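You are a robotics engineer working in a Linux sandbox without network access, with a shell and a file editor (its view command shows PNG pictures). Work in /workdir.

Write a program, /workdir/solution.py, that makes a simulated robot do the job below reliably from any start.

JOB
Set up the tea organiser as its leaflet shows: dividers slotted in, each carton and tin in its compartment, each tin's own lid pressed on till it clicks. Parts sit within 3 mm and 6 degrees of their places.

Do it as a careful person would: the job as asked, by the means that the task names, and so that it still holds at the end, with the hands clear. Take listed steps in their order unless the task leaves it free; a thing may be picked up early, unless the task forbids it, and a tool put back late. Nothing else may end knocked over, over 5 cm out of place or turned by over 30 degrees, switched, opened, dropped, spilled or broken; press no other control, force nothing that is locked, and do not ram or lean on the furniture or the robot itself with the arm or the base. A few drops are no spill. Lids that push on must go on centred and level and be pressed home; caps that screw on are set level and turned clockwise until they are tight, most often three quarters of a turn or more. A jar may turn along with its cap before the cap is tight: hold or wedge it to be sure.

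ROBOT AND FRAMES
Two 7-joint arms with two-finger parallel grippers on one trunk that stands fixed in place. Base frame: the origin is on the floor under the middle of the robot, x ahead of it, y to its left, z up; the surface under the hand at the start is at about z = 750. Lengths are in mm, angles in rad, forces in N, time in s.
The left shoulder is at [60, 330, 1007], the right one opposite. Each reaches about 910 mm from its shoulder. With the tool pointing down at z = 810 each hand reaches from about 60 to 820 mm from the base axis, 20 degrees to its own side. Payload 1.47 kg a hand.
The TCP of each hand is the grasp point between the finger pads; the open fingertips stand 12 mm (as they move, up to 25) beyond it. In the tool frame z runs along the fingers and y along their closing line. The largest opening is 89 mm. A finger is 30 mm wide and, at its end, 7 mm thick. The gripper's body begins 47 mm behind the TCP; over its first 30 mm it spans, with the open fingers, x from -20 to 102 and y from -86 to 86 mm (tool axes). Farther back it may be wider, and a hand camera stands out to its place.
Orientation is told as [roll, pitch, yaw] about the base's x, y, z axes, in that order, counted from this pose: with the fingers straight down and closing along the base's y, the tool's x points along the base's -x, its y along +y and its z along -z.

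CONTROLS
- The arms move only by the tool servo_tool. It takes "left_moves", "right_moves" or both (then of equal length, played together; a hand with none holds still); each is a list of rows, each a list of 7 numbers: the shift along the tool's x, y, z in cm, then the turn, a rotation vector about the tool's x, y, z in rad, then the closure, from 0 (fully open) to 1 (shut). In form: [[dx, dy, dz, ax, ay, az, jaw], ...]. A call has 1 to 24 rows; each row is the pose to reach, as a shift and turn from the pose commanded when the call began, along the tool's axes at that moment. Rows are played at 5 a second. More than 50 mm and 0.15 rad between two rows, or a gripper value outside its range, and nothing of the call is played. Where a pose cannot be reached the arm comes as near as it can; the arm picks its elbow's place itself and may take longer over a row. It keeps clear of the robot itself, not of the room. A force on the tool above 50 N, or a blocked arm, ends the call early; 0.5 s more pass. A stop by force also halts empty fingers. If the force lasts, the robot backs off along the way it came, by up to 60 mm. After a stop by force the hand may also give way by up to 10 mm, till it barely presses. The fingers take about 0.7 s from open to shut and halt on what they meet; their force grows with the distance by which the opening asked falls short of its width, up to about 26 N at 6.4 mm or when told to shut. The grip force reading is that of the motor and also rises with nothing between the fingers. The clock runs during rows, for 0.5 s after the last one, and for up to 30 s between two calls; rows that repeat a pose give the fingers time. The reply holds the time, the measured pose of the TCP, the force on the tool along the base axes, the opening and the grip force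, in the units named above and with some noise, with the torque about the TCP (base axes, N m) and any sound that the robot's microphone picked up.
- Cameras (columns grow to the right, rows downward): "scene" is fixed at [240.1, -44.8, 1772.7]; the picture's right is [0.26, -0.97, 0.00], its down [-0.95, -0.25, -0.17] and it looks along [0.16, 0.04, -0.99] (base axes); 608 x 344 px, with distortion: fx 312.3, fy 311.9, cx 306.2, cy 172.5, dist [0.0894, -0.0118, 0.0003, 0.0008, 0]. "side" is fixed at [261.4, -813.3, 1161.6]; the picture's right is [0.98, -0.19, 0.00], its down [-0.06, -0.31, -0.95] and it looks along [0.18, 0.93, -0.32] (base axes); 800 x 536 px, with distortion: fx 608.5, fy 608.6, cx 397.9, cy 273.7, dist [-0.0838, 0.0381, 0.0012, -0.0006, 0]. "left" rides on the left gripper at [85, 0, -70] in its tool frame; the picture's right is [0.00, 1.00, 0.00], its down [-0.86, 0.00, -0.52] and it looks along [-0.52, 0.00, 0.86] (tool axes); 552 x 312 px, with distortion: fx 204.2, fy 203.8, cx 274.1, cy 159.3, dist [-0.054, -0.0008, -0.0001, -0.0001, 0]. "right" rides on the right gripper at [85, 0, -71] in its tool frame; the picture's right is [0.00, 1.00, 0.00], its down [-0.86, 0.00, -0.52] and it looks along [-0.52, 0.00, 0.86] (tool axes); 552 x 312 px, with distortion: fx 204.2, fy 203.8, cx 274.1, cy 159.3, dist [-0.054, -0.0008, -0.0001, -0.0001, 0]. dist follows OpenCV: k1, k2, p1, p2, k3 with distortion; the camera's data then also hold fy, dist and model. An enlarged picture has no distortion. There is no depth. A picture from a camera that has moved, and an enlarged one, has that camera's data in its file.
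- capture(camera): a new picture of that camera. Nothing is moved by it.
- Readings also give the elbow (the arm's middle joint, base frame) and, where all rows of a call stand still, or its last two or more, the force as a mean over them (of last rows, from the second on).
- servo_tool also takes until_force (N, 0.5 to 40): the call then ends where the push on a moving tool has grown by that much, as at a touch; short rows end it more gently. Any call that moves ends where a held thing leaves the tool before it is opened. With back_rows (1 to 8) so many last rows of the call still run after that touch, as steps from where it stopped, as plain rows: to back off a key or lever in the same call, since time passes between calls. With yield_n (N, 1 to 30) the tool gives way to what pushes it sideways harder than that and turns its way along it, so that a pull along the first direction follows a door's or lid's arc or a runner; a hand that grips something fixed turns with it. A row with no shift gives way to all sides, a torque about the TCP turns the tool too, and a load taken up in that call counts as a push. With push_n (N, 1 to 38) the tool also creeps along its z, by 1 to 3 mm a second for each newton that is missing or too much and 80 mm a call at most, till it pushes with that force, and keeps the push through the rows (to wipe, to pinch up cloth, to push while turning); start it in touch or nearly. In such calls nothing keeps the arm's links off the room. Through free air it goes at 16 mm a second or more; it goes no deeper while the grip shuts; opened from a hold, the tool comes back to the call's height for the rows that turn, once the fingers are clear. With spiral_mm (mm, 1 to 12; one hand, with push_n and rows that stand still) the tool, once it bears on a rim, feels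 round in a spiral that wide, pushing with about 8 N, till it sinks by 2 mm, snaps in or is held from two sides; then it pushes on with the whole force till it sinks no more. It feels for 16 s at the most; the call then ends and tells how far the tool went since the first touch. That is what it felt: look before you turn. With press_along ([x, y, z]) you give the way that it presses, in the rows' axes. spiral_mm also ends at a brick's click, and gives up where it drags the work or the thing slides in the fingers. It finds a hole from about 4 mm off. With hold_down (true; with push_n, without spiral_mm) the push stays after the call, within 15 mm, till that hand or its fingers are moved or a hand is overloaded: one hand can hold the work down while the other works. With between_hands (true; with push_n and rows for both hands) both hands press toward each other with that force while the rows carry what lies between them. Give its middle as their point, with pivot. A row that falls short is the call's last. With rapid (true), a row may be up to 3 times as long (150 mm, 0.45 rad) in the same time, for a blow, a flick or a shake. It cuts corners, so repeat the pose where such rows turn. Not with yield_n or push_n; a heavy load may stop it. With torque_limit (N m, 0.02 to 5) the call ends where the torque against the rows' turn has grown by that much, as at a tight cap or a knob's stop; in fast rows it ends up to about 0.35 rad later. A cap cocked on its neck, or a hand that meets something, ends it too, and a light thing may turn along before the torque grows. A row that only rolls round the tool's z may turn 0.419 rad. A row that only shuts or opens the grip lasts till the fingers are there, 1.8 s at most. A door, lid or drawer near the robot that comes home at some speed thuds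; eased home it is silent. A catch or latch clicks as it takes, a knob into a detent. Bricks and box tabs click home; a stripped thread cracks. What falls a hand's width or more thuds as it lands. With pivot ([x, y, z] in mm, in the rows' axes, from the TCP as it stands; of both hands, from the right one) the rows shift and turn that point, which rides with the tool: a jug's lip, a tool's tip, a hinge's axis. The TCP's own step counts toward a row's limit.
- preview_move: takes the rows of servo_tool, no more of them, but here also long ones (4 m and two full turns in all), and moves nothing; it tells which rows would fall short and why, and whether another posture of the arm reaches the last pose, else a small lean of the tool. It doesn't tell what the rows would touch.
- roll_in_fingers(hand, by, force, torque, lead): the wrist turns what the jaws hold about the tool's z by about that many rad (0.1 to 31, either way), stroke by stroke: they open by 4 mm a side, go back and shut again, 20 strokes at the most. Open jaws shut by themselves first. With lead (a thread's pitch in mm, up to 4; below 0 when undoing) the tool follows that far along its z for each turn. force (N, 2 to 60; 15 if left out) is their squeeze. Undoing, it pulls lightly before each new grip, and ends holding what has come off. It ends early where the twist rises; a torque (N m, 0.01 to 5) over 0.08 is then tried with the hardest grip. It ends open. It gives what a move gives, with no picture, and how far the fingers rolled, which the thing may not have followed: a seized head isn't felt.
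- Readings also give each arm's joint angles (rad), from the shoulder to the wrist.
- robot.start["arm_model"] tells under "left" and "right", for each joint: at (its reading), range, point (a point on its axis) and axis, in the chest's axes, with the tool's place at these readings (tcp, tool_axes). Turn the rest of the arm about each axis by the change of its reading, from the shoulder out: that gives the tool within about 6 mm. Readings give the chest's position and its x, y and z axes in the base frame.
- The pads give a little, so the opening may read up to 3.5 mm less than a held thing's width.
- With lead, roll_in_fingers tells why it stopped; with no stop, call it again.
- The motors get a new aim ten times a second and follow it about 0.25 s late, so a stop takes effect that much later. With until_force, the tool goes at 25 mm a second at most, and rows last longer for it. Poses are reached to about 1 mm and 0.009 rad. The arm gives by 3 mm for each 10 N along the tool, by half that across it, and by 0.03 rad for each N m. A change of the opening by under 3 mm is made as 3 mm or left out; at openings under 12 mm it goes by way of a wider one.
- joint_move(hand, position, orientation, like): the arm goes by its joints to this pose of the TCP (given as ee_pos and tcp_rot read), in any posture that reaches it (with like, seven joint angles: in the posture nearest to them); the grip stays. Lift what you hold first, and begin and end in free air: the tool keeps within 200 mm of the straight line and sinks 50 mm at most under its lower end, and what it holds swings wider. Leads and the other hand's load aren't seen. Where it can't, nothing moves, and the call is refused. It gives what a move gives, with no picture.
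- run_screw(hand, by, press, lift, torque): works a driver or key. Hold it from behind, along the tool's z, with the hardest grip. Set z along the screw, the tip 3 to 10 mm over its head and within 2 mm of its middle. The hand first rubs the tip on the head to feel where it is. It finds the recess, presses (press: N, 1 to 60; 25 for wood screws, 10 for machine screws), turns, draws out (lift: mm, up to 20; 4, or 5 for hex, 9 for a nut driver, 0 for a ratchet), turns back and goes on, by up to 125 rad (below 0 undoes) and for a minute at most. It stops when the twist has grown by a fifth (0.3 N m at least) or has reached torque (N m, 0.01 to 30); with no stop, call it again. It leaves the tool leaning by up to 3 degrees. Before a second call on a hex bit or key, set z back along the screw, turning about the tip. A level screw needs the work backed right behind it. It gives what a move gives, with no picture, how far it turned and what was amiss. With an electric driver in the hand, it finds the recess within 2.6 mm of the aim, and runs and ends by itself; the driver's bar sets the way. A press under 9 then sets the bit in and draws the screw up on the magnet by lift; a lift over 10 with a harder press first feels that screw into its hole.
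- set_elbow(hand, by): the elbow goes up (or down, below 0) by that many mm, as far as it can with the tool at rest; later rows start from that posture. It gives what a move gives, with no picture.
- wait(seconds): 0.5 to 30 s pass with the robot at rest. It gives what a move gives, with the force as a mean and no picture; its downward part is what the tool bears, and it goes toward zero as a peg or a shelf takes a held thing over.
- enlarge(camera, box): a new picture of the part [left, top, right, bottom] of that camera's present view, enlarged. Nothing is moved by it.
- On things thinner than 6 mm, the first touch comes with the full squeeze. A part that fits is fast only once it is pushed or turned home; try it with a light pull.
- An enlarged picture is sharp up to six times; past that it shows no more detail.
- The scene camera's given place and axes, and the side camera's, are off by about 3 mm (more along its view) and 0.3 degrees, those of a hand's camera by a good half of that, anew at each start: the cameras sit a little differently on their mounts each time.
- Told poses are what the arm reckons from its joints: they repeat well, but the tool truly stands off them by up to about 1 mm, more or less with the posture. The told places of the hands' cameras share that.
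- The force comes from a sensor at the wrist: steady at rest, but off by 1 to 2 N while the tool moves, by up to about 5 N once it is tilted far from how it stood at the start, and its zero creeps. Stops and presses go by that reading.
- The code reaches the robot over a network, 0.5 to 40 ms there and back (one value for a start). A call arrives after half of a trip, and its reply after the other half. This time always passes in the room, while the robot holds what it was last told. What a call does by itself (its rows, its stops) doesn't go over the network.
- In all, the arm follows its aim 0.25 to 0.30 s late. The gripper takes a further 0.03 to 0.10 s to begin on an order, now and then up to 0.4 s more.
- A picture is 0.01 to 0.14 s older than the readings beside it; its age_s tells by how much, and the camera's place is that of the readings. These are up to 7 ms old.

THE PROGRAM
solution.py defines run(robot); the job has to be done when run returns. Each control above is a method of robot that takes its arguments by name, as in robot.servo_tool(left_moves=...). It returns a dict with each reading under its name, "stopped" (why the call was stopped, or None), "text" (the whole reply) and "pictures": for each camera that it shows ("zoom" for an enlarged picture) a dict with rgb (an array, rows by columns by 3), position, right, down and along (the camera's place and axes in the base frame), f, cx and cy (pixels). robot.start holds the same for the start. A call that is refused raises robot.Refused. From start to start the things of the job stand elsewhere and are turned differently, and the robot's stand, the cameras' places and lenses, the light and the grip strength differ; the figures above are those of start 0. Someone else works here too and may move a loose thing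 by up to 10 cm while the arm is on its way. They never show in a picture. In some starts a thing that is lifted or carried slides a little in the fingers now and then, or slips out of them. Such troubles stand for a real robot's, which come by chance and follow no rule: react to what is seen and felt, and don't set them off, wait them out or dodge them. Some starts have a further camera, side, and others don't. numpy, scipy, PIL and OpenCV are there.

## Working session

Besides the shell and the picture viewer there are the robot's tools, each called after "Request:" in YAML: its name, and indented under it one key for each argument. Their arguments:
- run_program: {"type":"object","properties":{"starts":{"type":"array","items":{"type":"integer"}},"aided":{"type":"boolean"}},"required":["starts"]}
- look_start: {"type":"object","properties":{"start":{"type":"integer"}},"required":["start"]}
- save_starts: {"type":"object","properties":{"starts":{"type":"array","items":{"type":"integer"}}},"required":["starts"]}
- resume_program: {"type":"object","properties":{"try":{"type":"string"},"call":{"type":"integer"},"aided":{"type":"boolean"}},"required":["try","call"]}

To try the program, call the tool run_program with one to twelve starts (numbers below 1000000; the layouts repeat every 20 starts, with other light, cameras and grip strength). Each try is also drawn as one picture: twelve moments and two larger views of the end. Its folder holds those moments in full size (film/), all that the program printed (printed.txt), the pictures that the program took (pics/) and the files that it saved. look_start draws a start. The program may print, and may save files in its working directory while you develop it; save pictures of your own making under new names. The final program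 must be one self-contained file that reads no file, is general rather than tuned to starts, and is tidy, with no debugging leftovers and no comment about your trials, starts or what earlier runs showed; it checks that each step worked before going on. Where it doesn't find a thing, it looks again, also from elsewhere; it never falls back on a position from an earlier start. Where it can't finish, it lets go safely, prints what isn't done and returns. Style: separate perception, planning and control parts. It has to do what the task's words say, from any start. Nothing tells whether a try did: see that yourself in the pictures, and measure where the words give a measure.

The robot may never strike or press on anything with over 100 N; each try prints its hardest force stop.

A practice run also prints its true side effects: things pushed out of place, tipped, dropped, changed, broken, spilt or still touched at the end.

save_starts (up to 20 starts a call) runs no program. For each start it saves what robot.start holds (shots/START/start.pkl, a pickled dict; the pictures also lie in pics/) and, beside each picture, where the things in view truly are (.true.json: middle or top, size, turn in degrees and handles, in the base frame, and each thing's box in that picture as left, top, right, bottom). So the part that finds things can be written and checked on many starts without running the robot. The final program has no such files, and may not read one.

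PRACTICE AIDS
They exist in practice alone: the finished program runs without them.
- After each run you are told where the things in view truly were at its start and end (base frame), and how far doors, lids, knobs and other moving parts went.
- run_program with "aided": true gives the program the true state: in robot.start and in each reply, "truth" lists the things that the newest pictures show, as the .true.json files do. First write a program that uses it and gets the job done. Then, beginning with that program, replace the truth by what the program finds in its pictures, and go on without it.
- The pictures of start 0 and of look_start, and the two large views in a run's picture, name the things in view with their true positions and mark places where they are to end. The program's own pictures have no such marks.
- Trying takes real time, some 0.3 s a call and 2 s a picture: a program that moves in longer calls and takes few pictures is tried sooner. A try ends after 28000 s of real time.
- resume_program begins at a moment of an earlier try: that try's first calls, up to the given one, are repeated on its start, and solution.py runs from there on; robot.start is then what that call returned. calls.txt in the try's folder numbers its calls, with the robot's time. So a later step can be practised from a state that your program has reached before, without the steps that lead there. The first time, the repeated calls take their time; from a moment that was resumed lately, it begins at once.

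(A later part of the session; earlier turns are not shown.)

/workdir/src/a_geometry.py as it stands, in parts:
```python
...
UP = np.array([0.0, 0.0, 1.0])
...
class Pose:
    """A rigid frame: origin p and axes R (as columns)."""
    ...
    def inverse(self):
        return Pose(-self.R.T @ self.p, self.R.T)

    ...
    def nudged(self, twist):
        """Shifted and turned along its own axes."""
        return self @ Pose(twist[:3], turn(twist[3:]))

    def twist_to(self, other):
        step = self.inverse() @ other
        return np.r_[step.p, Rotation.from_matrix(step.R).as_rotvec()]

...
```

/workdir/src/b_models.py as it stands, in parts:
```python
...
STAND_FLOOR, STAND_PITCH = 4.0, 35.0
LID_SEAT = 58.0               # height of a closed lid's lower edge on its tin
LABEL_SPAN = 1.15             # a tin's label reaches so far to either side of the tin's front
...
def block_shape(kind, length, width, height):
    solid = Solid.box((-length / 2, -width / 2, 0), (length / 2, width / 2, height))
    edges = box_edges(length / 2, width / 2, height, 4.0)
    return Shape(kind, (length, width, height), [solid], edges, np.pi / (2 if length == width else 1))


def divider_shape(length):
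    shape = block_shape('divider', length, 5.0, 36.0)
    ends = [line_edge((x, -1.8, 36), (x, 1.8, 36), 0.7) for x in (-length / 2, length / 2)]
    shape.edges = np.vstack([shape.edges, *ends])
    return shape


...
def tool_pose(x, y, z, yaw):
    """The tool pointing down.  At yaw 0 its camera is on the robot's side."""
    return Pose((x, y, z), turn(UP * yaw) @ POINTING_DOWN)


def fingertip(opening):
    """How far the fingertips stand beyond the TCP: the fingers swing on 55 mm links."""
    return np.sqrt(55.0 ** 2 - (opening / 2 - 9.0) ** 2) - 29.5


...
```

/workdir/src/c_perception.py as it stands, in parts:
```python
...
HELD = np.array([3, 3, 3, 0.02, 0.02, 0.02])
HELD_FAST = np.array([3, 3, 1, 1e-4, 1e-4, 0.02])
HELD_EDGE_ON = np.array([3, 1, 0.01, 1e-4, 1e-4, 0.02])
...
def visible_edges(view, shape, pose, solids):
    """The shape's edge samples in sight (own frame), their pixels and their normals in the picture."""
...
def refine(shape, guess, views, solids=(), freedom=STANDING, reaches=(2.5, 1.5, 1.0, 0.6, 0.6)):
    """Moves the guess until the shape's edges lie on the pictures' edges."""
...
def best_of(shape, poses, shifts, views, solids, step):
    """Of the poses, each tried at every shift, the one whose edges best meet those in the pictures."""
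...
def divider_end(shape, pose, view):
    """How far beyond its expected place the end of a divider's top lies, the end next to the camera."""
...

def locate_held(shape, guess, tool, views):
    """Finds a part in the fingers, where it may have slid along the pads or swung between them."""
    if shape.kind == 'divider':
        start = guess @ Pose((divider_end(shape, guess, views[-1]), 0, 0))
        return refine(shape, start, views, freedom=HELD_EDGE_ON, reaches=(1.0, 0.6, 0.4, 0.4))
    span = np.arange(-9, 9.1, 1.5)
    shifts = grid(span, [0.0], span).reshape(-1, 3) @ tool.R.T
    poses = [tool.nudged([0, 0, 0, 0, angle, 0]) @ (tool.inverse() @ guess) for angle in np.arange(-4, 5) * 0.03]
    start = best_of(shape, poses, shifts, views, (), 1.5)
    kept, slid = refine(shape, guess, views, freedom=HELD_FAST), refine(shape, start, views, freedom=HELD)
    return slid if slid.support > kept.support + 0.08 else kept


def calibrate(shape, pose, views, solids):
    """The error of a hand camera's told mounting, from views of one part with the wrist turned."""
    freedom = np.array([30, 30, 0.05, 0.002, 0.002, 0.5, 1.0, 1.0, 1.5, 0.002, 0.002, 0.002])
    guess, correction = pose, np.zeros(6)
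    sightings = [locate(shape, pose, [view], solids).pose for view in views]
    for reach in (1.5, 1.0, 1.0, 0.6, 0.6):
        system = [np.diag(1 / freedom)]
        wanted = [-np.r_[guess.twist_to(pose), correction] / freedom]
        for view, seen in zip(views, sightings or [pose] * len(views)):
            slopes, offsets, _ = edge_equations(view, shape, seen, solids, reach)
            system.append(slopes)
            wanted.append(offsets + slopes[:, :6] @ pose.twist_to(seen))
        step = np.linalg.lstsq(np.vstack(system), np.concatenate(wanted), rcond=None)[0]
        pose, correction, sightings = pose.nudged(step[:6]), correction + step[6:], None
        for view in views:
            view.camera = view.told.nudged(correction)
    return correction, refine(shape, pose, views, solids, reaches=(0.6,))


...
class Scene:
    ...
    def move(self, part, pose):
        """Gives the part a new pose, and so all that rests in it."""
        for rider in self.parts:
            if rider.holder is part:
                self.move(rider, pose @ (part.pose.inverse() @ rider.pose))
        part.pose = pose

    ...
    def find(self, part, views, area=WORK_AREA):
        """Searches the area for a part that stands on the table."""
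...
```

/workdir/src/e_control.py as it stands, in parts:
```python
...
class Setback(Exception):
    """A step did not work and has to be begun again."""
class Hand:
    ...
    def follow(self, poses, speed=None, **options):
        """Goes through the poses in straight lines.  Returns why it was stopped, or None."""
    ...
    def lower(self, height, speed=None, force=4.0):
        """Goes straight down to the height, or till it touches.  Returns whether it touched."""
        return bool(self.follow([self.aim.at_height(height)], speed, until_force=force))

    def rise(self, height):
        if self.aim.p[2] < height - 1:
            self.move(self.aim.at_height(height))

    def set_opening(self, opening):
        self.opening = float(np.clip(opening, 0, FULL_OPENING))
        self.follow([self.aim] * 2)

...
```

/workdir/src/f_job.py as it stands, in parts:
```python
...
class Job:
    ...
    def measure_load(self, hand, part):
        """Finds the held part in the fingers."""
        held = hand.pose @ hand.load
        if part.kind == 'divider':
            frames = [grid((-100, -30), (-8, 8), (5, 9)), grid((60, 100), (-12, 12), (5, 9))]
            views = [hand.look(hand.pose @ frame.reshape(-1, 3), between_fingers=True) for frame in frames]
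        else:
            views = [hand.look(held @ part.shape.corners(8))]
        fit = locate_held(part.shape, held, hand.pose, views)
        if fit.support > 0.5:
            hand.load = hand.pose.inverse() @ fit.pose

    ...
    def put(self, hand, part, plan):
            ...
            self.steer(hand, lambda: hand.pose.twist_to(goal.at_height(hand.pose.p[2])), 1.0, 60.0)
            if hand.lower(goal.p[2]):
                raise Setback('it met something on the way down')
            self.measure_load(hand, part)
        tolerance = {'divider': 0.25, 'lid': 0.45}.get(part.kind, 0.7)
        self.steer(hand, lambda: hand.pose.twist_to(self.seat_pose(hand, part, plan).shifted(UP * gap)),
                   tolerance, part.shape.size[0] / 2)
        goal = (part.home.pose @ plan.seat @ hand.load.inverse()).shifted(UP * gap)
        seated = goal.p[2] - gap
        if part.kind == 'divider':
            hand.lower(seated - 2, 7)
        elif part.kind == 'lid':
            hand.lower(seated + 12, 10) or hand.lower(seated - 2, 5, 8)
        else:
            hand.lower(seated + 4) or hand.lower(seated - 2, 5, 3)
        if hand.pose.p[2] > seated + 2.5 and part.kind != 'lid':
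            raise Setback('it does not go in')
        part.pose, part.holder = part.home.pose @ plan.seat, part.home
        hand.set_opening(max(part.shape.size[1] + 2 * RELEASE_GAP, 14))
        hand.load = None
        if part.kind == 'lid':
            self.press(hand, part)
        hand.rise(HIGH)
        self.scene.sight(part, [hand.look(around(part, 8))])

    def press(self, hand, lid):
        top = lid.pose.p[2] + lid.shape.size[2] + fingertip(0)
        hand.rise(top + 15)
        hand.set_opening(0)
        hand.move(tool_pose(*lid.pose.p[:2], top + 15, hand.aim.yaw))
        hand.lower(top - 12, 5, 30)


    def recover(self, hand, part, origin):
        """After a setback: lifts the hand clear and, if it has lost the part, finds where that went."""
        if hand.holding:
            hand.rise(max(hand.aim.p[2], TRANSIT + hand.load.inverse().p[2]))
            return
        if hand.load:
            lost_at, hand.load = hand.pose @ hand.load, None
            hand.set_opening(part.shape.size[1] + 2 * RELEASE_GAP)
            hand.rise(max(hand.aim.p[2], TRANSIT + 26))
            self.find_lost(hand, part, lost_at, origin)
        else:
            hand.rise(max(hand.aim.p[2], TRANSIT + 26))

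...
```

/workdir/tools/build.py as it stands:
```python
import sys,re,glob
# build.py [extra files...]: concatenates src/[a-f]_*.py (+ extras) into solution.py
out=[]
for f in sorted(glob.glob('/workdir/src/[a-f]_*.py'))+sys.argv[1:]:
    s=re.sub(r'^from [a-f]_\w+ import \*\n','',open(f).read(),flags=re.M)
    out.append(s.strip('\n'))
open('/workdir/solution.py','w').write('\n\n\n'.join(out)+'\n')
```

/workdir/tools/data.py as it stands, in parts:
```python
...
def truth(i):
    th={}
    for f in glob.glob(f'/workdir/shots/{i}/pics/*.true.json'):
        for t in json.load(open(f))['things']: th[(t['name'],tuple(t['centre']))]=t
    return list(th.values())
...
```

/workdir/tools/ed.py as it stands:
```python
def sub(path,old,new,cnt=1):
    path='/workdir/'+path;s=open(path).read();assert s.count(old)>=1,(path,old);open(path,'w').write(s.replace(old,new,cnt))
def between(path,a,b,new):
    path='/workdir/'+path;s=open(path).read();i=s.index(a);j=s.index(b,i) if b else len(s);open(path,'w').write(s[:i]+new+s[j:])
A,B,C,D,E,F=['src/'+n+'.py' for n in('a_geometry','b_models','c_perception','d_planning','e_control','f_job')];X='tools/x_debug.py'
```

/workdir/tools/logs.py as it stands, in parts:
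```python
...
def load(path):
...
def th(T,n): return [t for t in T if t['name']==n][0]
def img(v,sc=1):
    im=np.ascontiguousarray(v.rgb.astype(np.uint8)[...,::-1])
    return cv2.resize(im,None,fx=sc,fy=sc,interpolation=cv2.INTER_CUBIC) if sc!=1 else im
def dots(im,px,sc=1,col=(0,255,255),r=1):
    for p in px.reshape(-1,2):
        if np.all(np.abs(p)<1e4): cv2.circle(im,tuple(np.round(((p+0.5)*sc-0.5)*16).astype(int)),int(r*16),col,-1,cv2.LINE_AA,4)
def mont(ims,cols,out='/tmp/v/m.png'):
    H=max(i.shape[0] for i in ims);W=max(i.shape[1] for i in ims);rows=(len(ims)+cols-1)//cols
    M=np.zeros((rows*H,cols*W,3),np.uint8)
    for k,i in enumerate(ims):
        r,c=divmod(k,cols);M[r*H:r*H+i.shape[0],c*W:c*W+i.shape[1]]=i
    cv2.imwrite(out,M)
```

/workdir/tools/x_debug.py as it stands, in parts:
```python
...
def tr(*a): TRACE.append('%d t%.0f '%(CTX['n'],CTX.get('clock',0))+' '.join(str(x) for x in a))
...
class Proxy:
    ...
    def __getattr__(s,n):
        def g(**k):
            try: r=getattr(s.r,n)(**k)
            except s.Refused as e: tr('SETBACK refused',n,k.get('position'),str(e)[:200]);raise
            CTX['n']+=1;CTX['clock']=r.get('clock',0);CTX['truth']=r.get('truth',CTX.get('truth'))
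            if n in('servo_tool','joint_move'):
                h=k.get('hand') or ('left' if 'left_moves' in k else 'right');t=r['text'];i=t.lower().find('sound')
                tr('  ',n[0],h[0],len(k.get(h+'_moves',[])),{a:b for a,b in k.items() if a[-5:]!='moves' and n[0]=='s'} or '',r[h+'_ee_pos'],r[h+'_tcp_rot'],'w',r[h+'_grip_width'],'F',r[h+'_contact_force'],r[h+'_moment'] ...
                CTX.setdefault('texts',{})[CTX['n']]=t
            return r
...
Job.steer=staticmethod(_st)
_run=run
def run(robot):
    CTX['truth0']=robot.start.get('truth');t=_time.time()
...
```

```bash
cd /workdir && grep -E "until_force': (30|8)" runs/017_start1/trace.txt | cut -c1-170; grep -E "^1(5[2-9]|6[0-6]) " runs/017_start1/trace.txt | grep -v seat_pose| cut -c1-150; cat runs/017_start1/printed.txt | tail -3; ls runs/017_start1; python3 -c "
import sys;sys.path.insert(0,'tools')
from logs import *
V,T=load('runs/017_start1/log.pkl');print(V[-1].truth[:3])"
```

```text
304 t478    s r 15 {'until_force': 8} [509.1, -3.9, 839.7] [-0.002, 0.002, 3.138] w 54.7 F [-0.1, 0.5, 4.7] [-0.01, 0.1, 0.01] q [0.4 0.4 0.3 0.7]   
309 t488    s r 24 {'until_force': 30} [509.9, -3.4, 849.8] [-0.002, 0.004, 3.136] w 0.0 F [-2.7, -2.7, 13.8] [-0.07, 0.18, 0.02] q [0.4 0.4 0.3 0.7]   
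310 t489    s r 4 {'until_force': 30} [510.6, -2.8, 849.7] [-0.003, 0.007, 3.136] w 0.0 F [-3.6, -4.1, 19.3] [-0.09, 0.23, 0.03] q [0.4 0.4 0.3 0.7]   
331 t526    s r 15 {'until_force': 8} [509.3, 62.0, 841.6] [-0.003, 0.124, 2.346] w 54.3 F [0.5, -0.3, 4.3] [0.02, 0.07, 0.01] q [ 0.8  0.6 -0.1  1.6]   
336 t536    s r 24 {'until_force': 30} [511.8, 61.3, 850.0] [-0.002, 0.001, 2.34] w 0.0 F [-2.0, -2.6, 11.8] [-0.04, 0.14, 0.01] q [ 0.8  0.5 -0.1  1.5]   
337 t537    s r 4 {'until_force': 30} [512.2, 62.0, 849.9] [-0.005, 0.003, 2.34] w 0.0 F [-3.0, -3.7, 17.1] [-0.05, 0.15, 0.02] q [ 0.8  0.5 -0.1  1.5]   
357 t574    s l 15 {'until_force': 8} [506.3, -72.7, 841.6] [0.002, 0.12, -3.026] w 54.7 F [-0.9, -0.1, 4.3] [0.06, -0.09, 0.01] q [ 0.8  0.5 -0.1  0.9]   
362 t585    s l 24 {'until_force': 30} [509.7, -73.2, 849.5] [0.007, 0.002, -3.025] w 0.0 F [-2.3, 1.0, 11.2] [0.08, 0.02, 0.0] q [ 0.7  0.6 -0.   0.8]   
363 t586    s l 4 {'until_force': 30} [510.5, -74.1, 849.7] [0.011, 0.005, -3.025] w 0.0 F [-2.8, 2.3, 16.8] [0.08, 0.05, 0.0] q [ 0.7  0.6 -0.   0.8]   
152 t246    s l 14  [574.0, -71.2, 950.8] [0.0, -0.002, -0.008] w 50.5 F [-0.4, -0.2, 0.3] [0.01, -0.05, 0.0] q [-2.  -0.8  2.4 -2.7]   
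153 t0 locate_held -> fit(576.2 -71.3 881.9|-0.64 t0.26) s0.75 n64
153 t0 measure_load left sweetener cartonNone -> None
154 t0 sight organiser(541.2 -6.4 750.0|-90.84 t0.00) -> fit(541.2 -6.4 750.7|-90.84 t0.02) s0.93 n234
154 t0    misfit [ 3.22 -0.79 -0.01 -2.    4.    3.42]
155 t248    s l 3  [570.2, -71.7, 950.3] [0.002, 0.0, -0.007] w 50.5 F [-0.2, -0.2, -0.1] [0.03, -0.03, 0.01] q [-2.  -0.8  2.4 -2.7]   
155 t248    misfit [-0.58 -0.26 -0.   -0.    1.99  4.42]
156 t252    s l 6 {'until_force': 4.0} [570.8, -71.9, 871.1] [0.0, -0.002, -0.007] w 50.5 F [-0.1, 0.0, -0.1] [0.01, 0.0, 0.01] q [-2.  -0.8  2.4 -2.8
157 t0 locate_held -> fit(572.6 -71.9 793.3|-0.54 t0.16) s0.82 n79
157 t0 measure_load left sweetener cartonNone -> None
158 t0 sight organiser(541.1 -6.6 750.0|-90.86 t0.00) -> fit(541.1 -6.6 750.3|-90.86 t0.04) s0.94 n224
158 t0    misfit [ 0.04 -0.29 -8.66 -2.37 -1.47  5.62]
159 t253    s l 3  [570.5, -71.8, 880.2] [0.0, -0.002, -0.007] w 50.5 F [0.0, -0.1, -0.3] [0.0, 0.0, 0.01] q [-2.  -0.8  2.4 -2.8]   
160 t0 sight organiser(541.1 -6.3 750.0|-90.85 t0.00) -> fit(541.1 -6.3 750.5|-90.85 t0.04) s0.95 n223
160 t0    misfit [-0.23 -0.06  0.44 -2.37 -1.47  5.47]
161 t255    s l 3 {'until_force': 4.0} [570.2, -72.2, 837.7] [0.002, 0.0, -0.007] w 50.5 F [0.0, -0.1, -0.3] [0.01, 0.01, 0.01] q [-2.  -0.9  2.4 -2.8
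162 t257    s l 7 {'until_force': 3} [570.3, -72.2, 832.0] [0.002, 0.0, -0.007] w 50.5 F [-0.4, 0.0, -0.2] [0.01, -0.06, 0.01] q [-2.  -0.9  2.4 -2.8]
163 t258    s l 2  [570.3, -72.1, 832.0] [0.002, 0.0, -0.007] w 56.2 F [-0.5, 0.0, 0.2] [0.01, -0.06, 0.01] q [-2.  -0.9  2.4 -2.8]   
164 t260    s l 4  [571.2, -71.7, 949.2] [0.002, 0.0, -0.007] w 56.2 F [-0.1, -0.2, 0.1] [0.02, -0.01, 0.01] q [-2.  -0.8  2.4 -2.7]   
165 t0 sight sweetener carton(570.9 -71.5 756.0|-0.38 t0.00) -> fit(570.9 -71.5 754.7|-0.38 t0.09) s1.00 n74
165 t0 put left sweetener carton(570.9 -71.5 756.0|-0.38 t0.00) -> None
165 t0 install sweetener carton(570.9 -71.5 756.0|-0.38 t0.00) -> None
165 t0 plan sugar carton(520.2 168.0 750.0|20.90 t0.00) -> plan L room 20.0/20.0 grip(0.0 0.0 86.8|-0.00 t0.00)
166 t262    j l 0  [520.6, 168.0, 949.0] [-0.004, -0.003, 0.363] w 56.2 F [0.1, 0.0, 0.0] [0.0, 0.02, 0.01] q [-0.9  0.3  1.3 -2.2]   

calls 366 setbacks 0 real 323
calls.txt
film
film.png
log.pkl
pics
printed.txt
solution.py
texts.pkl
trace.txt
[{'name': 'tea organiser', 'centre': [542.0, -6.0, 771.0], 'size': [206.0, 141.0, 42.0], 'yaw': -91.0, 'tilt': 0, 'foot_top_z': [750.0, 792.0]}, {'name': 'long divider', 'centre': [542.0, -6.0, 774.0], 'size': [196.0, 5.0, 36.0], 'yaw': -91.0, 'tilt': 0, 'foot_top_z': [756.0, 792.0]}, {'name': 'short divider', 'centre': [542.0, -38.0, 774.0], 'size': [131.0, 5.0, 36.0], 'yaw': 179.0, 'tilt': 0, 'foot_top_z': [756.0, 792.0]}]
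```

```bash
cd /workdir && cat > /tmp/t3.py <<'E'
import sys;sys.path.insert(0,'/workdir/tools')
from logs import *
V,T=load('runs/017_start1/log.pkl')
S=[v for v in V if v.call in (153,157)]
sh=block_shape('carton',52,52,68)
ims=[]
for v in S:
    t=th(v.truth,'sweetener carton');print(t,v.tool.p)
    im=img(v);g=v.tool@Pose(*v.load);f=locate_held(sh,g,v.tool,[v]);print(f.pose.p,f.support)
    dots(im,visible_edges(v,sh,g,())[1],col=(0,0,255));dots(im,visible_edges(v,sh,f.pose,())[1])
    ims.append(im)
mont(ims,2)
E
python3 /tmp/t3.py
```

```text
{'name': 'sweetener carton', 'centre': [574.0, -71.0, 910.0], 'size': [52.0, 52.0, 68.0], 'yaw': 180.0, 'tilt': 1, 'foot_top_z': [876.0, 945.0]} [574.  -71.2 950.8]
[576.238 -71.273 881.913] 0.75
{'name': 'sweetener carton', 'centre': [571.0, -71.0, 831.0], 'size': [52.0, 52.0, 68.0], 'yaw': 180.0, 'tilt': 1, 'foot_top_z': [796.0, 865.0]} [570.8 -71.9 871.1]
[572.6   -71.94  793.333] 0.8227848101265823
```

View /tmp/v/m.png

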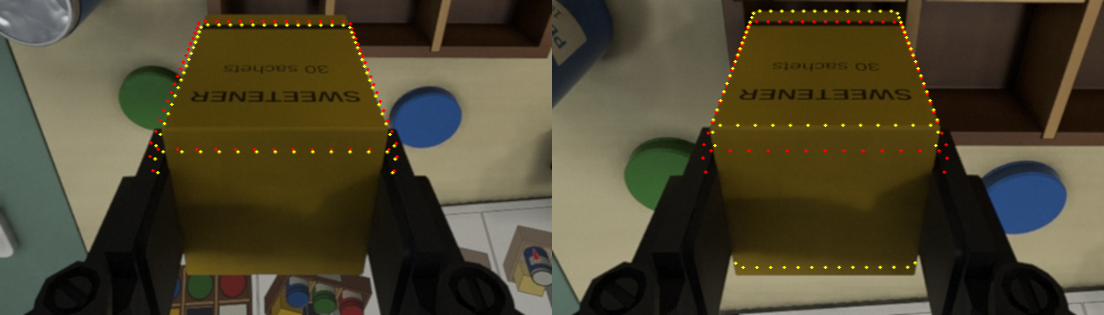

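```bash
cd /workdir/tools && python3 - <<'EOF'
from ed import *
between(C,'def locate_held(','def calibrate(','''def locate_held(shape, guess, tool, views):
    """Finds a part in the fingers, where it may have slid along the pads or swung between them."""
    if shape.kind == 'divider':
        start = guess @ Pose((divider_end(shape, guess, views[-1]), 0, 0))
        return refine(shape, start, views, freedom=HELD_EDGE_ON, reaches=(1.0, 0.6, 0.4, 0.4))
    kept = refine(shape, guess, views, freedom=HELD_FAST)
    if kept.support > 0.92:
        return kept
    sideways, load = np.outer(np.arange(-6, 6.1, 0.75), tool.R[:, 0]), tool.inverse() @ guess
    fits = []
    for drop in np.arange(-3, 19, 3.0):
        poses = [tool.nudged([0, 0, drop, 0, swing, 0]) @ load for swing in np.arange(-4, 5) * 0.035]
        start = best_of(shape, poses, sideways, views, (), 1.0)
        fits.append(refine(shape, start, views, freedom=HELD))
    slid = max(fits, key=lambda fit: fit.support)
    return slid if slid.support > kept.support + 0.05 else kept


''')
sub(B,'LID_SEAT = 58.0','LID_SEAT = 59.5')
between(F,'    def press(','    def recover(','''    def press(self, hand, lid):
        """Presses on the lid's middle with shut fingers, harder and harder till it clicks."""
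        top = lid.pose.p[2] + lid.shape.size[2] + fingertip(0)
        hand.rise(top + 12)
        hand.set_opening(0)
        hand.move(tool_pose(*lid.pose.p[:2], top + 12, hand.aim.yaw))
        hand.lower(top - 8, 12, 4)
        for force in (14, 22, 30, 37):
            if 'snap' in hand.heard:
                return
            hand.push(force)
        if 'snap' not in hand.heard:
            raise Setback('it does not click')

''')
sub(E,'''    def rise(self''','''    def push(self, force):
        self.follow([self.aim] * 8, push_n=force)
        self.aim = self.pose

    def rise(self''')
sub(F,'''        seated = goal.p[2] - gap
''','''        seated = goal.p[2] - gap
        hand.heard = ''
''')
sub(F,'hand.lower(seated + 4) or hand.lower(seated - 2, 5, 3)','hand.lower(seated + 4) or hand.lower(seated - 8, 6, 3)')
sub(F,"if hand.pose.p[2] > seated + 2.5 and part.kind != 'lid':","if hand.pose.p[2] > seated + (2.5 if part.kind == 'divider' else 6):")
sub(X,"i=t.lower().find('sound')","i=t.lower().find('heard')")
sub(X,"_run=run\n","""def truth_of(part,near):
    words=part.name.split();ts=[t for t in CTX.get('truth') or [] if (part.kind=='divider' and ' '.join(words[-2:]) in t['name']) or (part.kind!='divider' and words[0] in t['name'] and t['name'].endswith(words[-1]))]
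    return min(ts,key=lambda t:np.linalg.norm(t['centre']-near)) if ts else None
_ml=Job.measure_load
def ml(s,hand,part):
    before=hand.load;r=_ml(s,hand,part);c=hand.pose@hand.load@(UP*part.shape.size[2]/2);t=truth_of(part,c)
    tr('   LOAD',part.name,'change',(before.twist_to(hand.load)*[1,1,1,57,57,57]).round(1),*(['err',(c-t['centre']).round(1),'tilt',t['tilt'],round(np.degrees((hand.pose@hand.load).tilt),1)] if t else []));return r
Job.measure_load=ml
_run=run
""")
EOF
cd .. && python3 tools/build.py tools/x_debug.py; time python3 /tmp/t3.py
```

```text
{'name': 'sweetener carton', 'centre': [574.0, -71.0, 910.0], 'size': [52.0, 52.0, 68.0], 'yaw': 180.0, 'tilt': 1, 'foot_top_z': [876.0, 945.0]} [574.  -71.2 950.8]
[576.112 -71.051 872.535] 0.8481012658227848
{'name': 'sweetener carton', 'centre': [571.0, -71.0, 831.0], 'size': [52.0, 52.0, 68.0], 'yaw': 180.0, 'tilt': 1, 'foot_top_z': [796.0, 865.0]} [570.8 -71.9 871.1]
[572.697 -71.939 792.924] 0.8734177215189873
real	0m1.769s
user	0m1.699s
sys	0m0.253s
```

```bash
cd /workdir && cat > /tmp/t3.py <<'E'
import sys;sys.path.insert(0,'/workdir/tools')
from logs import *
V,T=load('runs/017_start1/log.pkl')
S=[v for v in V if v.call in (157,)]
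sh=block_shape('carton',52,52,68)
ims=[]
for v in S:
    t=th(v.truth,'sweetener carton');print(t,v.tool.p)
    g=v.tool@Pose(*v.load);g=Pose((571,-71.9,796.5),g.R)
    for fr in (HELD,HELD_FAST,np.array([3,3,3,.02,.1,.02])):
        f=refine(sh,g,[v],freedom=fr,reaches=(1,.6,.6));print(f.pose.p,np.degrees(f.pose.tilt),f.support)
    im=img(v,2);dots(im,visible_edges(v,sh,f.pose,())[1],2)
    ims.append(im)
mont(ims,1)
E
python3 /tmp/t3.py
```

```text
{'name': 'sweetener carton', 'centre': [571.0, -71.0, 831.0], 'size': [52.0, 52.0, 68.0], 'yaw': 180.0, 'tilt': 1, 'foot_top_z': [796.0, 865.0]} [570.8 -71.9 871.1]
[571.294 -71.765 797.107] 1.0037923577639887 0.6538461538461539
[571.793 -71.712 795.343] 0.256333098687641 0.41025641025641024
[571.299 -71.764 797.109] 1.0078873521181624 0.6538461538461539
```

View /tmp/v/m.png

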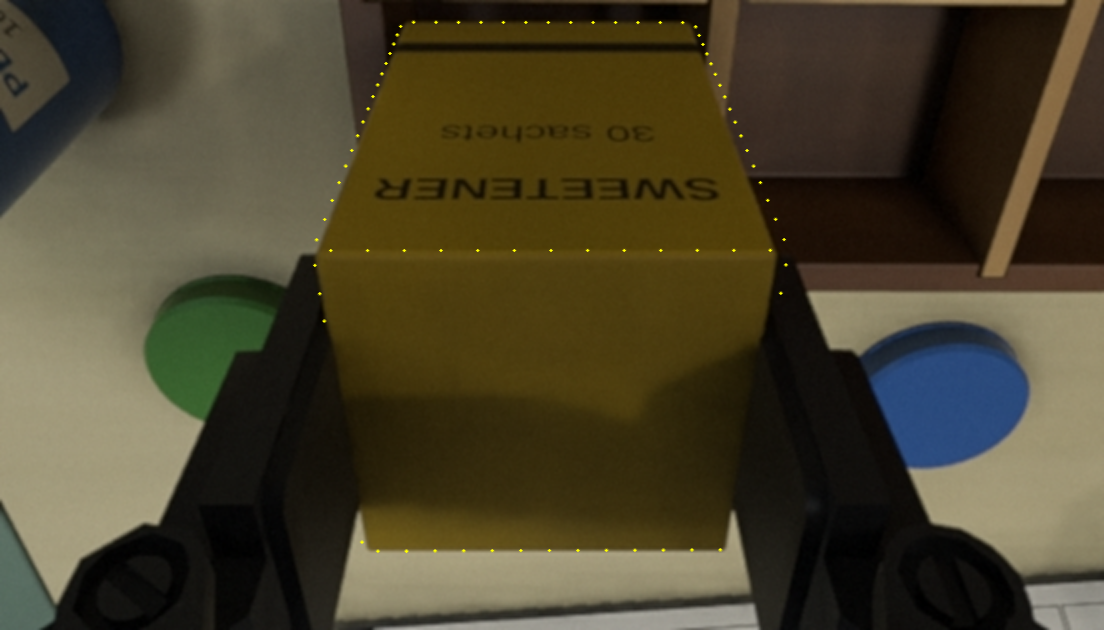

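```bash
cd /workdir/tools && python3 - <<'EOF'
from ed import *
sub(B,'''def divider_shape(''','''def squeezed(shape, direction, width):
    """A carton as it is between fingers that close along the direction."""
    size = list(shape.size)
    size[int(np.argmax(np.abs(direction)))] = width
    return block_shape(shape.kind, *size)


def divider_shape(''')
sub(F,'''        fit = locate_held(part.shape, held, hand.pose, views)
''','''        shape = squeezed(part.shape, hand.load.R[1], hand.width) if part.kind == 'carton' else part.shape
        fit = locate_held(shape, held, hand.pose, views)
''')
EOF
cd .. && python3 tools/build.py tools/x_debug.py; cat > /tmp/t3.py <<'E'
import sys;sys.path.insert(0,'/workdir/tools')
from logs import *
V,T=load('runs/017_start1/log.pkl')
for v in [v for v in V if v.call in (153,157)]:
    L=Pose(*v.load);sh=squeezed(block_shape('carton',52,52,68),L.R[1],50.5)
    t=th(v.truth,'sweetener carton');print(t['centre'],t['foot_top_z'])
    f=locate_held(sh,v.tool@L,v.tool,[v]);print(f.pose.p,f.support,np.degrees(f.pose.tilt))
E
python3 /tmp/t3.py
```

```text
[574.0, -71.0, 910.0] [876.0, 945.0]
[574.505 -71.064 876.695] 1.0 0.1427154145033104
[571.0, -71.0, 831.0] [796.0, 865.0]
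[571.353 -71.89  797.027] 1.0 0.9044623215332609
```

Request:
run_program:
  starts: [2,3,4,5,6,7]
  aided: true

```text
start 2: the program ran to its end; ended at 73 s after 44 calls; force stops 0; side effects: none; picture: runs/018_start2/film.png
truly, at the start (base frame, mm): tea organiser middle [526.0, 31.0, 771.0], turned -96.0 degrees; long divider middle [410.0, 5.0, 772.0], turned -92.0 degrees; short divider middle [340.0, 7.0, 772.0], turned -92.0 degrees; short divider middle [375.0, 6.0, 772.0], turned -92.0 degrees; red tea tin middle [480.0, -159.0, 783.0], turned 94.0 degrees; green tea tin middle [369.0, -147.0, 783.0], turned -56.0 degrees; blue tea tin middle [638.0, -185.0, 783.0], turned -25.0 degrees; sugar carton middle [702.0, 191.0, 794.0], turned -129.0 degrees; stirrer carton middle [622.0, 204.0, 806.0], turned 85.0 degrees; sweetener carton middle [390.0, 187.0, 784.0], turned 144.0 degrees; red tin lid middle [694.0, -41.0, 755.0], turned -60.0 degrees; green tin lid middle [410.0, -247.0, 755.0], turned -6.0 degrees; blue tin lid middle [679.0, 80.0, 755.0], turned -143.0 degrees; large paper cup middle [393.0, 340.0, 796.0], turned -43.0 degrees; medium paper cup middle [513.0, 410.0, 789.0], turned -43.0 degrees; divider stand middle [375.0, 6.0, 757.0], turned -92.0 degrees
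truly, at the end (base frame, mm): tea organiser middle [526.0, 31.0, 771.0], turned -96.0 degrees; long divider middle [410.0, 5.0, 772.0], turned -92.0 degrees; short divider middle [340.0, 7.0, 772.0], turned -92.0 degrees; short divider middle [375.0, 6.0, 772.0], turned -92.0 degrees; red tea tin middle [480.0, -159.0, 783.0], turned 94.0 degrees; green tea tin middle [369.0, -147.0, 783.0], turned -56.0 degrees; blue tea tin middle [638.0, -185.0, 783.0], turned -25.0 degrees; sugar carton middle [702.0, 191.0, 794.0], turned -129.0 degrees; stirrer carton middle [622.0, 204.0, 806.0], turned 85.0 degrees; sweetener carton middle [390.0, 187.0, 784.0], turned 144.0 degrees; red tin lid middle [694.0, -41.0, 755.0], turned -60.0 degrees; green tin lid middle [410.0, -247.0, 755.0], turned -6.0 degrees; blue tin lid middle [679.0, 80.0, 755.0], turned -143.0 degrees; divider stand middle [375.0, 6.0, 757.0], turned -92.0 degrees; small paper cup middle [388.0, 460.0, 780.0], turned -43.0 degrees; large paper cup middle [393.0, 340.0, 796.0], turned -43.0 degrees
 1438, in g
    try: r=f(*a,**k)
           ~^^^^^^^^
  File "solution.py", line 1199, in survey
    raise Setback(f'the {part.name} was not found')
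<run_path>.Setback: the sugar carton was not found

44 t0 survey SETBACK the sugar carton was not found
44 t0 run SETBACK the sugar carton was not found
calls 44 setbacks 2 real 69

start 3: the program ran to its end; ended at 587 s after 345 calls; force stops 0; side effects: none; picture: runs/018_start3/film.png
truly, at the start (base frame, mm): tea organiser middle [451.0, 6.0, 771.0], turned -89.0 degrees; long divider middle [333.0, 0.0, 772.0], turned -86.0 degrees; short divider middle [263.0, -5.0, 772.0], turned -86.0 degrees; short divider middle [298.0, -3.0, 772.0], turned -86.0 degrees; red tea tin middle [360.0, -234.0, 783.0], turned -143.0 degrees; green tea tin middle [262.0, -174.0, 783.0], turned -96.0 degrees; blue tea tin middle [456.0, -212.0, 783.0], turned 134.0 degrees; sugar carton middle [459.0, 225.0, 794.0], turned -96.0 degrees; stirrer carton middle [586.0, 187.0, 806.0], turned -79.0 degrees; sweetener carton middle [310.0, 191.0, 784.0], turned 6.0 degrees; red tin lid middle [546.0, -263.0, 755.0], turned 92.0 degrees; green tin lid middle [607.0, -115.0, 755.0], turned -42.0 degrees; blue tin lid middle [599.0, 101.0, 755.0], turned 156.0 degrees; medium paper cup middle [453.0, 315.0, 789.0], turned -70.0 degrees; large paper cup middle [293.0, 340.0, 796.0], turned -43.0 degrees; small paper cup middle [560.0, 290.0, 780.0], turned 98.0 degrees
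truly, at the end (base frame, mm): tea organiser middle [452.0, 7.0, 771.0], turned -89.0 degrees; long divider middle [452.0, 7.0, 774.0], turned -89.0 degrees; short divider middle [452.0, -25.0, 774.0], turned -179.0 degrees; short divider middle [452.0, 40.0, 774.0], turned 1.0 degrees; red tea tin middle [417.0, 74.0, 789.0], turned -88.0 degrees; green tea tin middle [419.0, 7.0, 789.0], turned -89.0 degrees; blue tea tin middle [421.0, -58.0, 789.0], turned -90.0 degrees; sugar carton middle [484.0, 71.0, 800.0], turned -90.0 degrees; stirrer carton middle [485.0, 7.0, 812.0], turned -89.0 degrees; sweetener carton middle [484.0, -58.0, 790.0], turned 0.0 degrees; red tin lid middle [417.0, 74.0, 821.0], turned 129.0 degrees; green tin lid middle [419.0, 7.0, 819.0], turned -20.0 degrees; blue tin lid middle [421.0, -58.0, 819.0], turned 141.0 degrees; medium paper cup middle [413.0, 410.0, 789.0], turned -43.0 degrees; small paper cup middle [288.0, 460.0, 780.0], turned -43.0 degrees; large paper cup middle [293.0, 340.0, 796.0], turned -43.0 degrees

calls 345 setbacks 0 real 379

start 4: the program ran to its end; ended at 198 s after 151 calls; force stops 0; side effects: tea long is still touched; picture: runs/018_start4/film.png
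truly, at the start (base frame, mm): tea organiser middle [503.0, -50.0, 771.0], turned -90.0 degrees; long divider middle [367.0, -78.0, 772.0], turned -97.0 degrees; short divider middle [298.0, -69.0, 772.0], turned -97.0 degrees; short divider middle [332.0, -74.0, 772.0], turned -97.0 degrees; red tea tin middle [443.0, -235.0, 783.0], turned -85.0 degrees; green tea tin middle [367.0, -257.0, 783.0], turned 167.0 degrees; blue tea tin middle [558.0, -206.0, 783.0], turned -10.0 degrees; sugar carton middle [334.0, 86.0, 794.0], turned -142.0 degrees; stirrer carton middle [529.0, 141.0, 806.0], turned 87.0 degrees; sweetener carton middle [325.0, 179.0, 784.0], turned -127.0 degrees; red tin lid middle [609.0, 122.0, 755.0], turned 167.0 degrees; green tin lid middle [597.0, -296.0, 755.0], turned -38.0 degrees; blue tin lid middle [431.0, 149.0, 755.0], turned -167.0 degrees; divider stand middle [332.0, -74.0, 757.0], turned -97.0 degrees; large paper cup middle [343.0, 290.0, 796.0], turned -43.0 degrees; medium paper cup middle [503.0, 265.0, 789.0], turned -70.0 degrees
truly, at the end (base frame, mm): tea organiser middle [503.0, -50.0, 771.0], turned -90.0 degrees; long divider middle [503.0, -64.0, 901.0], turned -90.0 degrees; short divider middle [298.0, -69.0, 772.0], turned -97.0 degrees; short divider middle [332.0, -74.0, 772.0], turned -97.0 degrees; red tea tin middle [443.0, -235.0, 783.0], turned -85.0 degrees; green tea tin middle [367.0, -257.0, 783.0], turned 167.0 degrees; blue tea tin middle [558.0, -206.0, 783.0], turned -10.0 degrees; sugar carton middle [334.0, 86.0, 794.0], turned -142.0 degrees; stirrer carton middle [529.0, 141.0, 806.0], turned 87.0 degrees; sweetener carton middle [325.0, 179.0, 784.0], turned -127.0 degrees; red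 tin lid middle [609.0, 122.0, 755.0], turned 167.0 degrees; green tin lid middle [597.0, -296.0, 755.0], turned -38.0 degrees; blue tin lid middle [431.0, 149.0, 755.0], turned -167.0 degrees; divider stand middle [332.0, -74.0, 757.0], turned -97.0 degrees; small paper cup middle [338.0, 410.0, 780.0], turned -43.0 degrees; large paper cup middle [343.0, 545.0, 783.0], turned 47.0 degrees
line 1438, in g
    try: r=f(*a,**k)
           ~^^^^^^^^
  File "solution.py", line 1405, in install
    raise RuntimeError(f'the {part.name} is not done')
RuntimeError: the long divider is not done

72 t125 put right long dividerNone SETBACK it does not go in
85 t137 put right long dividerNone SETBACK it does not go in
106 t155 put right long dividerNone SETBACK it does not go in
122 t170 put right long dividerNone SETBACK it does not go in
135 t182 put right long dividerNone SETBACK it does not go in
150 t196 put right long dividerNone SETBACK it does not go in
calls 151 setbacks 6 real 167

start 5: the program ran to its end; ended at 606 s after 385 calls; force stops 0; side effects: none; picture: runs/018_start5/film.png
truly, at the start (base frame, mm): tea organiser middle [438.0, 8.0, 771.0], turned -83.0 degrees; long divider middle [320.0, -71.0, 772.0], turned -90.0 degrees; short divider middle [250.0, -72.0, 772.0], turned -90.0 degrees; short divider middle [285.0, -71.0, 772.0], turned -90.0 degrees; red tea tin middle [393.0, -162.0, 783.0], turned -34.0 degrees; green tea tin middle [261.0, -205.0, 783.0], turned -130.0 degrees; blue tea tin middle [494.0, -212.0, 783.0], turned -25.0 degrees; sugar carton middle [512.0, 201.0, 794.0], turned -80.0 degrees; stirrer carton middle [587.0, 105.0, 806.0], turned 39.0 degrees; sweetener carton middle [329.0, 211.0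, 784.0], turned 38.0 degrees; red tin lid middle [611.0, -88.0, 755.0], turned -65.0 degrees; green tin lid middle [604.0, -210.0, 755.0], turned -14.0 degrees; blue tin lid middle [587.0, 6.0, 755.0], turned 2.0 degrees; medium paper cup middle [453.0, 315.0, 789.0], turned -70.0 degrees; small paper cup middle [560.0, 290.0, 780.0], turned 98.0 degrees; divider stand middle [285.0, -71.0, 757.0], turned -90.0 degrees
truly, at the end (base frame, mm): tea organiser middle [438.0, 11.0, 771.0], turned -84.0 degrees; long divider middle [438.0, 11.0, 774.0], turned -84.0 degrees; short divider middle [442.0, -21.0, 774.0], turned -174.0 degrees; short divider middle [435.0, 43.0, 774.0], turned -174.0 degrees; red tea tin middle [400.0, 72.0, 789.0], turned -81.0 degrees; green tea tin middle [406.0, 9.0, 789.0], turned -83.0 degrees; blue tea tin middle [413.0, -58.0, 789.0], turned -84.0 degrees; sugar carton middle [463.0, 79.0, 800.0], turned -84.0 degrees; stirrer carton middle [472.0, 14.0, 812.0], turned 7.0 degrees; sweetener carton middle [478.0, -51.0, 790.0], turned 6.0 degrees; red tin lid middle [400.0, 72.0, 819.0], turned -74.0 degrees; green tin lid middle [407.0, 9.0, 821.0], turned 15.0 degrees; blue tin lid middle [413.0, -58.0, 821.0], turned -13.0 degrees; medium paper cup middle [413.0, 410.0, 789.0], turned -43.0 degrees; small paper cup middle [288.0, 460.0, 780.0], turned -43.0 degrees; large paper cup middle [293.0, 340.0, 796.0], turned -43.0 degrees
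99 t168 put right left short dividerNone SETBACK it does not go in
121 t187 put right left short dividerNone SETBACK it does not go in
calls 385 setbacks 2 real 393

start 6: the program ran to its end; ended at 627 s after 387 calls; force stops 0; side effects: none; picture: runs/018_start6/film.png
truly, at the start (base frame, mm): tea organiser middle [518.0, -39.0, 771.0], turned -90.0 degrees; long divider middle [368.0, -3.0, 772.0], turned -76.0 degrees; short divider middle [301.0, -20.0, 772.0], turned -76.0 degrees; short divider middle [335.0, -12.0, 772.0], turned -76.0 degrees; red tea tin middle [406.0, -203.0, 783.0], turned -61.0 degrees; green tea tin middle [302.0, -221.0, 783.0], turned -90.0 degrees; blue tea tin middle [524.0, -234.0, 783.0], turned -178.0 degrees; sugar carton middle [451.0, 147.0, 794.0], turned -56.0 degrees; stirrer carton middle [650.0, -81.0, 806.0], turned 123.0 degrees; sweetener carton middle [362.0, 151.0, 784.0], turned 171.0 degrees; red tin lid middle [654.0, 41.0, 755.0], turned 97.0 degrees; green tin lid middle [607.0, -230.0, 755.0], turned 83.0 degrees; blue tin lid middle [559.0, 122.0, 755.0], turned -155.0 degrees; large paper cup middle [343.0, 290.0, 796.0], turned -43.0 degrees; medium paper cup middle [503.0, 265.0, 789.0], turned -70.0 degrees; small paper cup middle [610.0, 240.0, 780.0], turned 98.0 degrees
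truly, at the end (base frame, mm): tea organiser middle [522.0, -38.0, 771.0], turned -91.0 degrees; long divider middle [522.0, -38.0, 774.0], turned -91.0 degrees; short divider middle [521.0, -70.0, 774.0], turned 179.0 degrees; short divider middle [523.0, -5.0, 774.0], turned -1.0 degrees; red tea tin middle [491.0, 28.0, 789.0], turned -91.0 degrees; green tea tin middle [489.0, -37.0, 789.0], turned -92.0 degrees; blue tea tin middle [489.0, -103.0, 789.0], turned -91.0 degrees; sugar carton middle [555.0, 26.0, 800.0], turned -91.0 degrees; stirrer carton middle [555.0, -40.0, 812.0], turned 89.0 degrees; sweetener carton middle [554.0, -103.0, 790.0], turned 180.0 degrees; red tin lid middle [491.0, 28.0, 821.0], turned 89.0 degrees; green tin lid middle [489.0, -37.0, 819.0], turned 104.0 degrees; blue tin lid middle [489.0, -103.0, 819.0], turned -163.0 degrees; small paper cup middle [338.0, 410.0, 780.0], turned -43.0 degrees; large paper cup middle [343.0, 545.0, 783.0], turned 47.0 degrees; large paper cup middle [343.0, 290.0, 796.0], turned -43.0 degrees
89 t164 put left left short dividerNone SETBACK it does not go in
104 t177 put left left short dividerNone SETBACK it does not go in
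124 t195 put left left short dividerNone SETBACK it does not go in
calls 387 setbacks 3 real 388

start 7: the program ran to its end; ended at 577 s after 340 calls; force stops 0; side effects: none; picture: runs/018_start7/film.png
truly, at the start (base frame, mm): tea organiser middle [536.0, -36.0, 771.0], turned -98.0 degrees; long divider middle [414.0, 21.0, 772.0], turned -93.0 degrees; short divider middle [344.0, 25.0, 772.0], turned -93.0 degrees; short divider middle [379.0, 23.0, 772.0], turned -93.0 degrees; red tea tin middle [459.0, -199.0, 783.0], turned -9.0 degrees; green tea tin middle [373.0, -177.0, 783.0], turned -72.0 degrees; blue tea tin middle [697.0, -250.0, 783.0], turned 23.0 degrees; sugar carton middle [695.0, 130.0, 794.0], turned 142.0 degrees; stirrer carton middle [613.0, 123.0, 806.0], turned -92.0 degrees; sweetener carton middle [377.0, 231.0, 784.0], turned 61.0 degrees; red tin lid middle [511.0, 139.0, 755.0], turned -141.0 degrees; green tin lid middle [706.0, -83.0, 755.0], turned -82.0 degrees; blue tin lid middle [679.0, -5.0, 755.0], turned -89.0 degrees; large paper cup middle [393.0, 340.0, 796.0], turned -43.0 degrees; divider stand middle [379.0, 23.0, 757.0], turned -93.0 degrees; medium paper cup middle [553.0, 315.0, 789.0], turned -70.0 degrees
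truly, at the end (base frame, mm): tea organiser middle [536.0, -36.0, 771.0], turned -99.0 degrees; long divider middle [536.0, -36.0, 774.0], turned -99.0 degrees; short divider middle [531.0, -68.0, 774.0], turned -8.0 degrees; short divider middle [540.0, -4.0, 774.0], turned -9.0 degrees; red tea tin middle [513.0, 34.0, 789.0], turned -100.0 degrees; green tea tin middle [503.0, -30.0, 789.0], turned -97.0 degrees; blue tea tin middle [495.0, -95.0, 789.0], turned -97.0 degrees; sugar carton middle [578.0, 23.0, 800.0], turned 171.0 degrees; stirrer carton middle [569.0, -42.0, 812.0], turned -99.0 degrees; sweetener carton middle [558.0, -106.0, 790.0], turned 82.0 degrees; red tin lid middle [513.0, 34.0, 819.0], turned -104.0 degrees; green tin lid middle [503.0, -30.0, 821.0], turned -75.0 degrees; blue tin lid middle [495.0, -94.0, 821.0], turned -60.0 degrees; small paper cup middle [388.0, 460.0, 780.0], turned -43.0 degrees; large paper cup middle [393.0, 340.0, 796.0], turned -43.0 degrees; large paper cup middle [393.0, 595.0, 783.0], turned 47.0 degrees

calls 340 setbacks 0 real 367
```

```bash
cd /workdir; for s in 3 5; do grep -E "push_n|heard|press |'until_force': (8|4)\}.*w (0.0|5[45])" runs/018_start$s/trace.txt | sed 's/q \[[^]]*\]//; s/\[-\?0\.[0-9]*, -\?0\.[0-9]*, -\?[0-9.]*\] w/w/' | cut -c1-170; echo; done
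```

```text
280 t475    s r 15 {'until_force': 8} [418.3, 8.8, 839.9] w 54.7 F [-0.8, -1.4, 4.4] [0.03, 0.08, 0.04]    
285 t482    s r 9 {'until_force': 4} [418.4, 8.3, 850.4] w 0.0 F [0.2, -0.2, 1.1] [0.0, 0.03, 0.03]   stopped in row 8 (right hand): the force on the tool changed by as m
286 t484    s r 8 {'push_n': 14} [419.8, 9.5, 850.0] w 0.0 F [-1.1, -1.6, 13.1] [0.04, 0.1, 0.02]    
287 t486    s r 8 {'push_n': 22} [420.5, 10.1, 848.8] w 0.0 F [-3.5, -3.8, 21.3] [-0.04, 0.23, 0.03]    heard: snap
287 t486 press right green lid(418.3 8.1 815.5|22.47 t0.00) -> None
308 t525    s r 15 {'until_force': 8} [415.8, 74.3, 839.6] w 54.3 F [-0.1, 0.0, 4.0] [0.04, 0.0, 0.03]    
309 t526    s r 2  [416.0, 74.3, 837.9] w 59.7 F [0.3, 0.0, 0.6] [0.0, 0.06, 0.02]    heard: snap
313 t531    s r 9 {'until_force': 4} [415.8, 74.6, 850.4] w 0.0 F [-0.2, -0.3, 1.1] [0.0, -0.03, 0.02]   stopped in row 8 (right hand): the force on the tool changed by a
313 t531 press right red lid(415.8 74.5 815.5|37.56 t0.00) -> None
335 t573    s l 15 {'until_force': 8} [419.1, -58.4, 839.3] w 54.3 F [-0.1, 0.4, 4.7] [0.11, 0.12, 0.0]    
340 t580    s l 9 {'until_force': 4} [418.3, -57.6, 850.0] w 0.0 F [0.4, -0.4, 0.9] [0.05, 0.05, 0.0]   stopped in row 8 (left hand): the force on the tool changed by as 
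341 t582    s l 8 {'push_n': 14} [418.8, -59.7, 849.3] w 0.0 F [-1.4, 0.1, 12.9] [0.16, 0.15, 0.01]    
342 t584    s l 8 {'push_n': 22} [419.9, -60.6, 848.3] w 0.0 F [-3.2, 4.5, 22.6] [0.11, 0.34, -0.03]    heard: snap
342 t584 press left blue lid(418.2 -57.4 815.5|-15.31 t0.00) -> None

322 t500    s r 14 {'until_force': 8} [406.7, 8.4, 839.7] w 54.0 F [-0.2, 0.4, 3.3] [-0.04, 0.05, -0.02]    
323 t501    s r 2  [406.5, 7.6, 837.7] w 59.2 F [0.1, -0.2, -0.5] [0.02, 0.02, -0.02]    heard: snap
327 t506    s r 9 {'until_force': 4} [406.8, 7.4, 850.3] w 0.0 F [0.3, -0.7, 0.3] [0.05, 0.07, -0.02]   stopped in row 8 (right hand): the force on the tool changed by as
327 t506 press right green lid(406.7 7.3 815.5|28.44 t0.00) -> None
348 t545    s r 15 {'until_force': 8} [398.3, 71.3, 839.6] w 54.7 F [0.3, 0.2, 2.4] [0.05, -0.02, -0.02]    
353 t552    s r 9 {'until_force': 4} [398.4, 71.6, 850.3] w 0.0 F [0.3, -0.4, -0.1] [0.01, 0.04, -0.02]   stopped in row 8 (right hand): the force on the tool changed by 
354 t555    s r 8 {'push_n': 14} [399.2, 72.9, 849.5] w 0.0 F [-1.3, -3.2, 12.6] [-0.07, 0.07, -0.03]    
355 t557    s r 8 {'push_n': 22} [400.3, 73.7, 848.3] w 0.0 F [-3.0, -5.3, 21.1] [-0.08, 0.12, -0.03]    heard: snap
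355 t557 press right red lid(397.7 71.3 815.5|-8.94 t0.00) -> None
377 t596    s l 15 {'until_force': 8} [413.1, -58.1, 840.0] w 54.7 F [-1.2, 0.6, 2.9] [0.02, -0.1, 0.0]    
378 t597    s l 2  [413.5, -57.2, 838.0] w 59.6 F [-0.8, 0.1, 0.3] [0.01, -0.12, 0.0]    heard: snap
382 t602    s l 9 {'until_force': 4} [413.4, -57.5, 850.1] w 0.0 F [-0.7, -0.1, 0.8] [0.03, -0.08, 0.0]   stopped in row 8 (left hand): the force on the tool changed by a
382 t602 press left blue lid(412.9 -57.2 815.5|-16.50 t0.00) -> None
```

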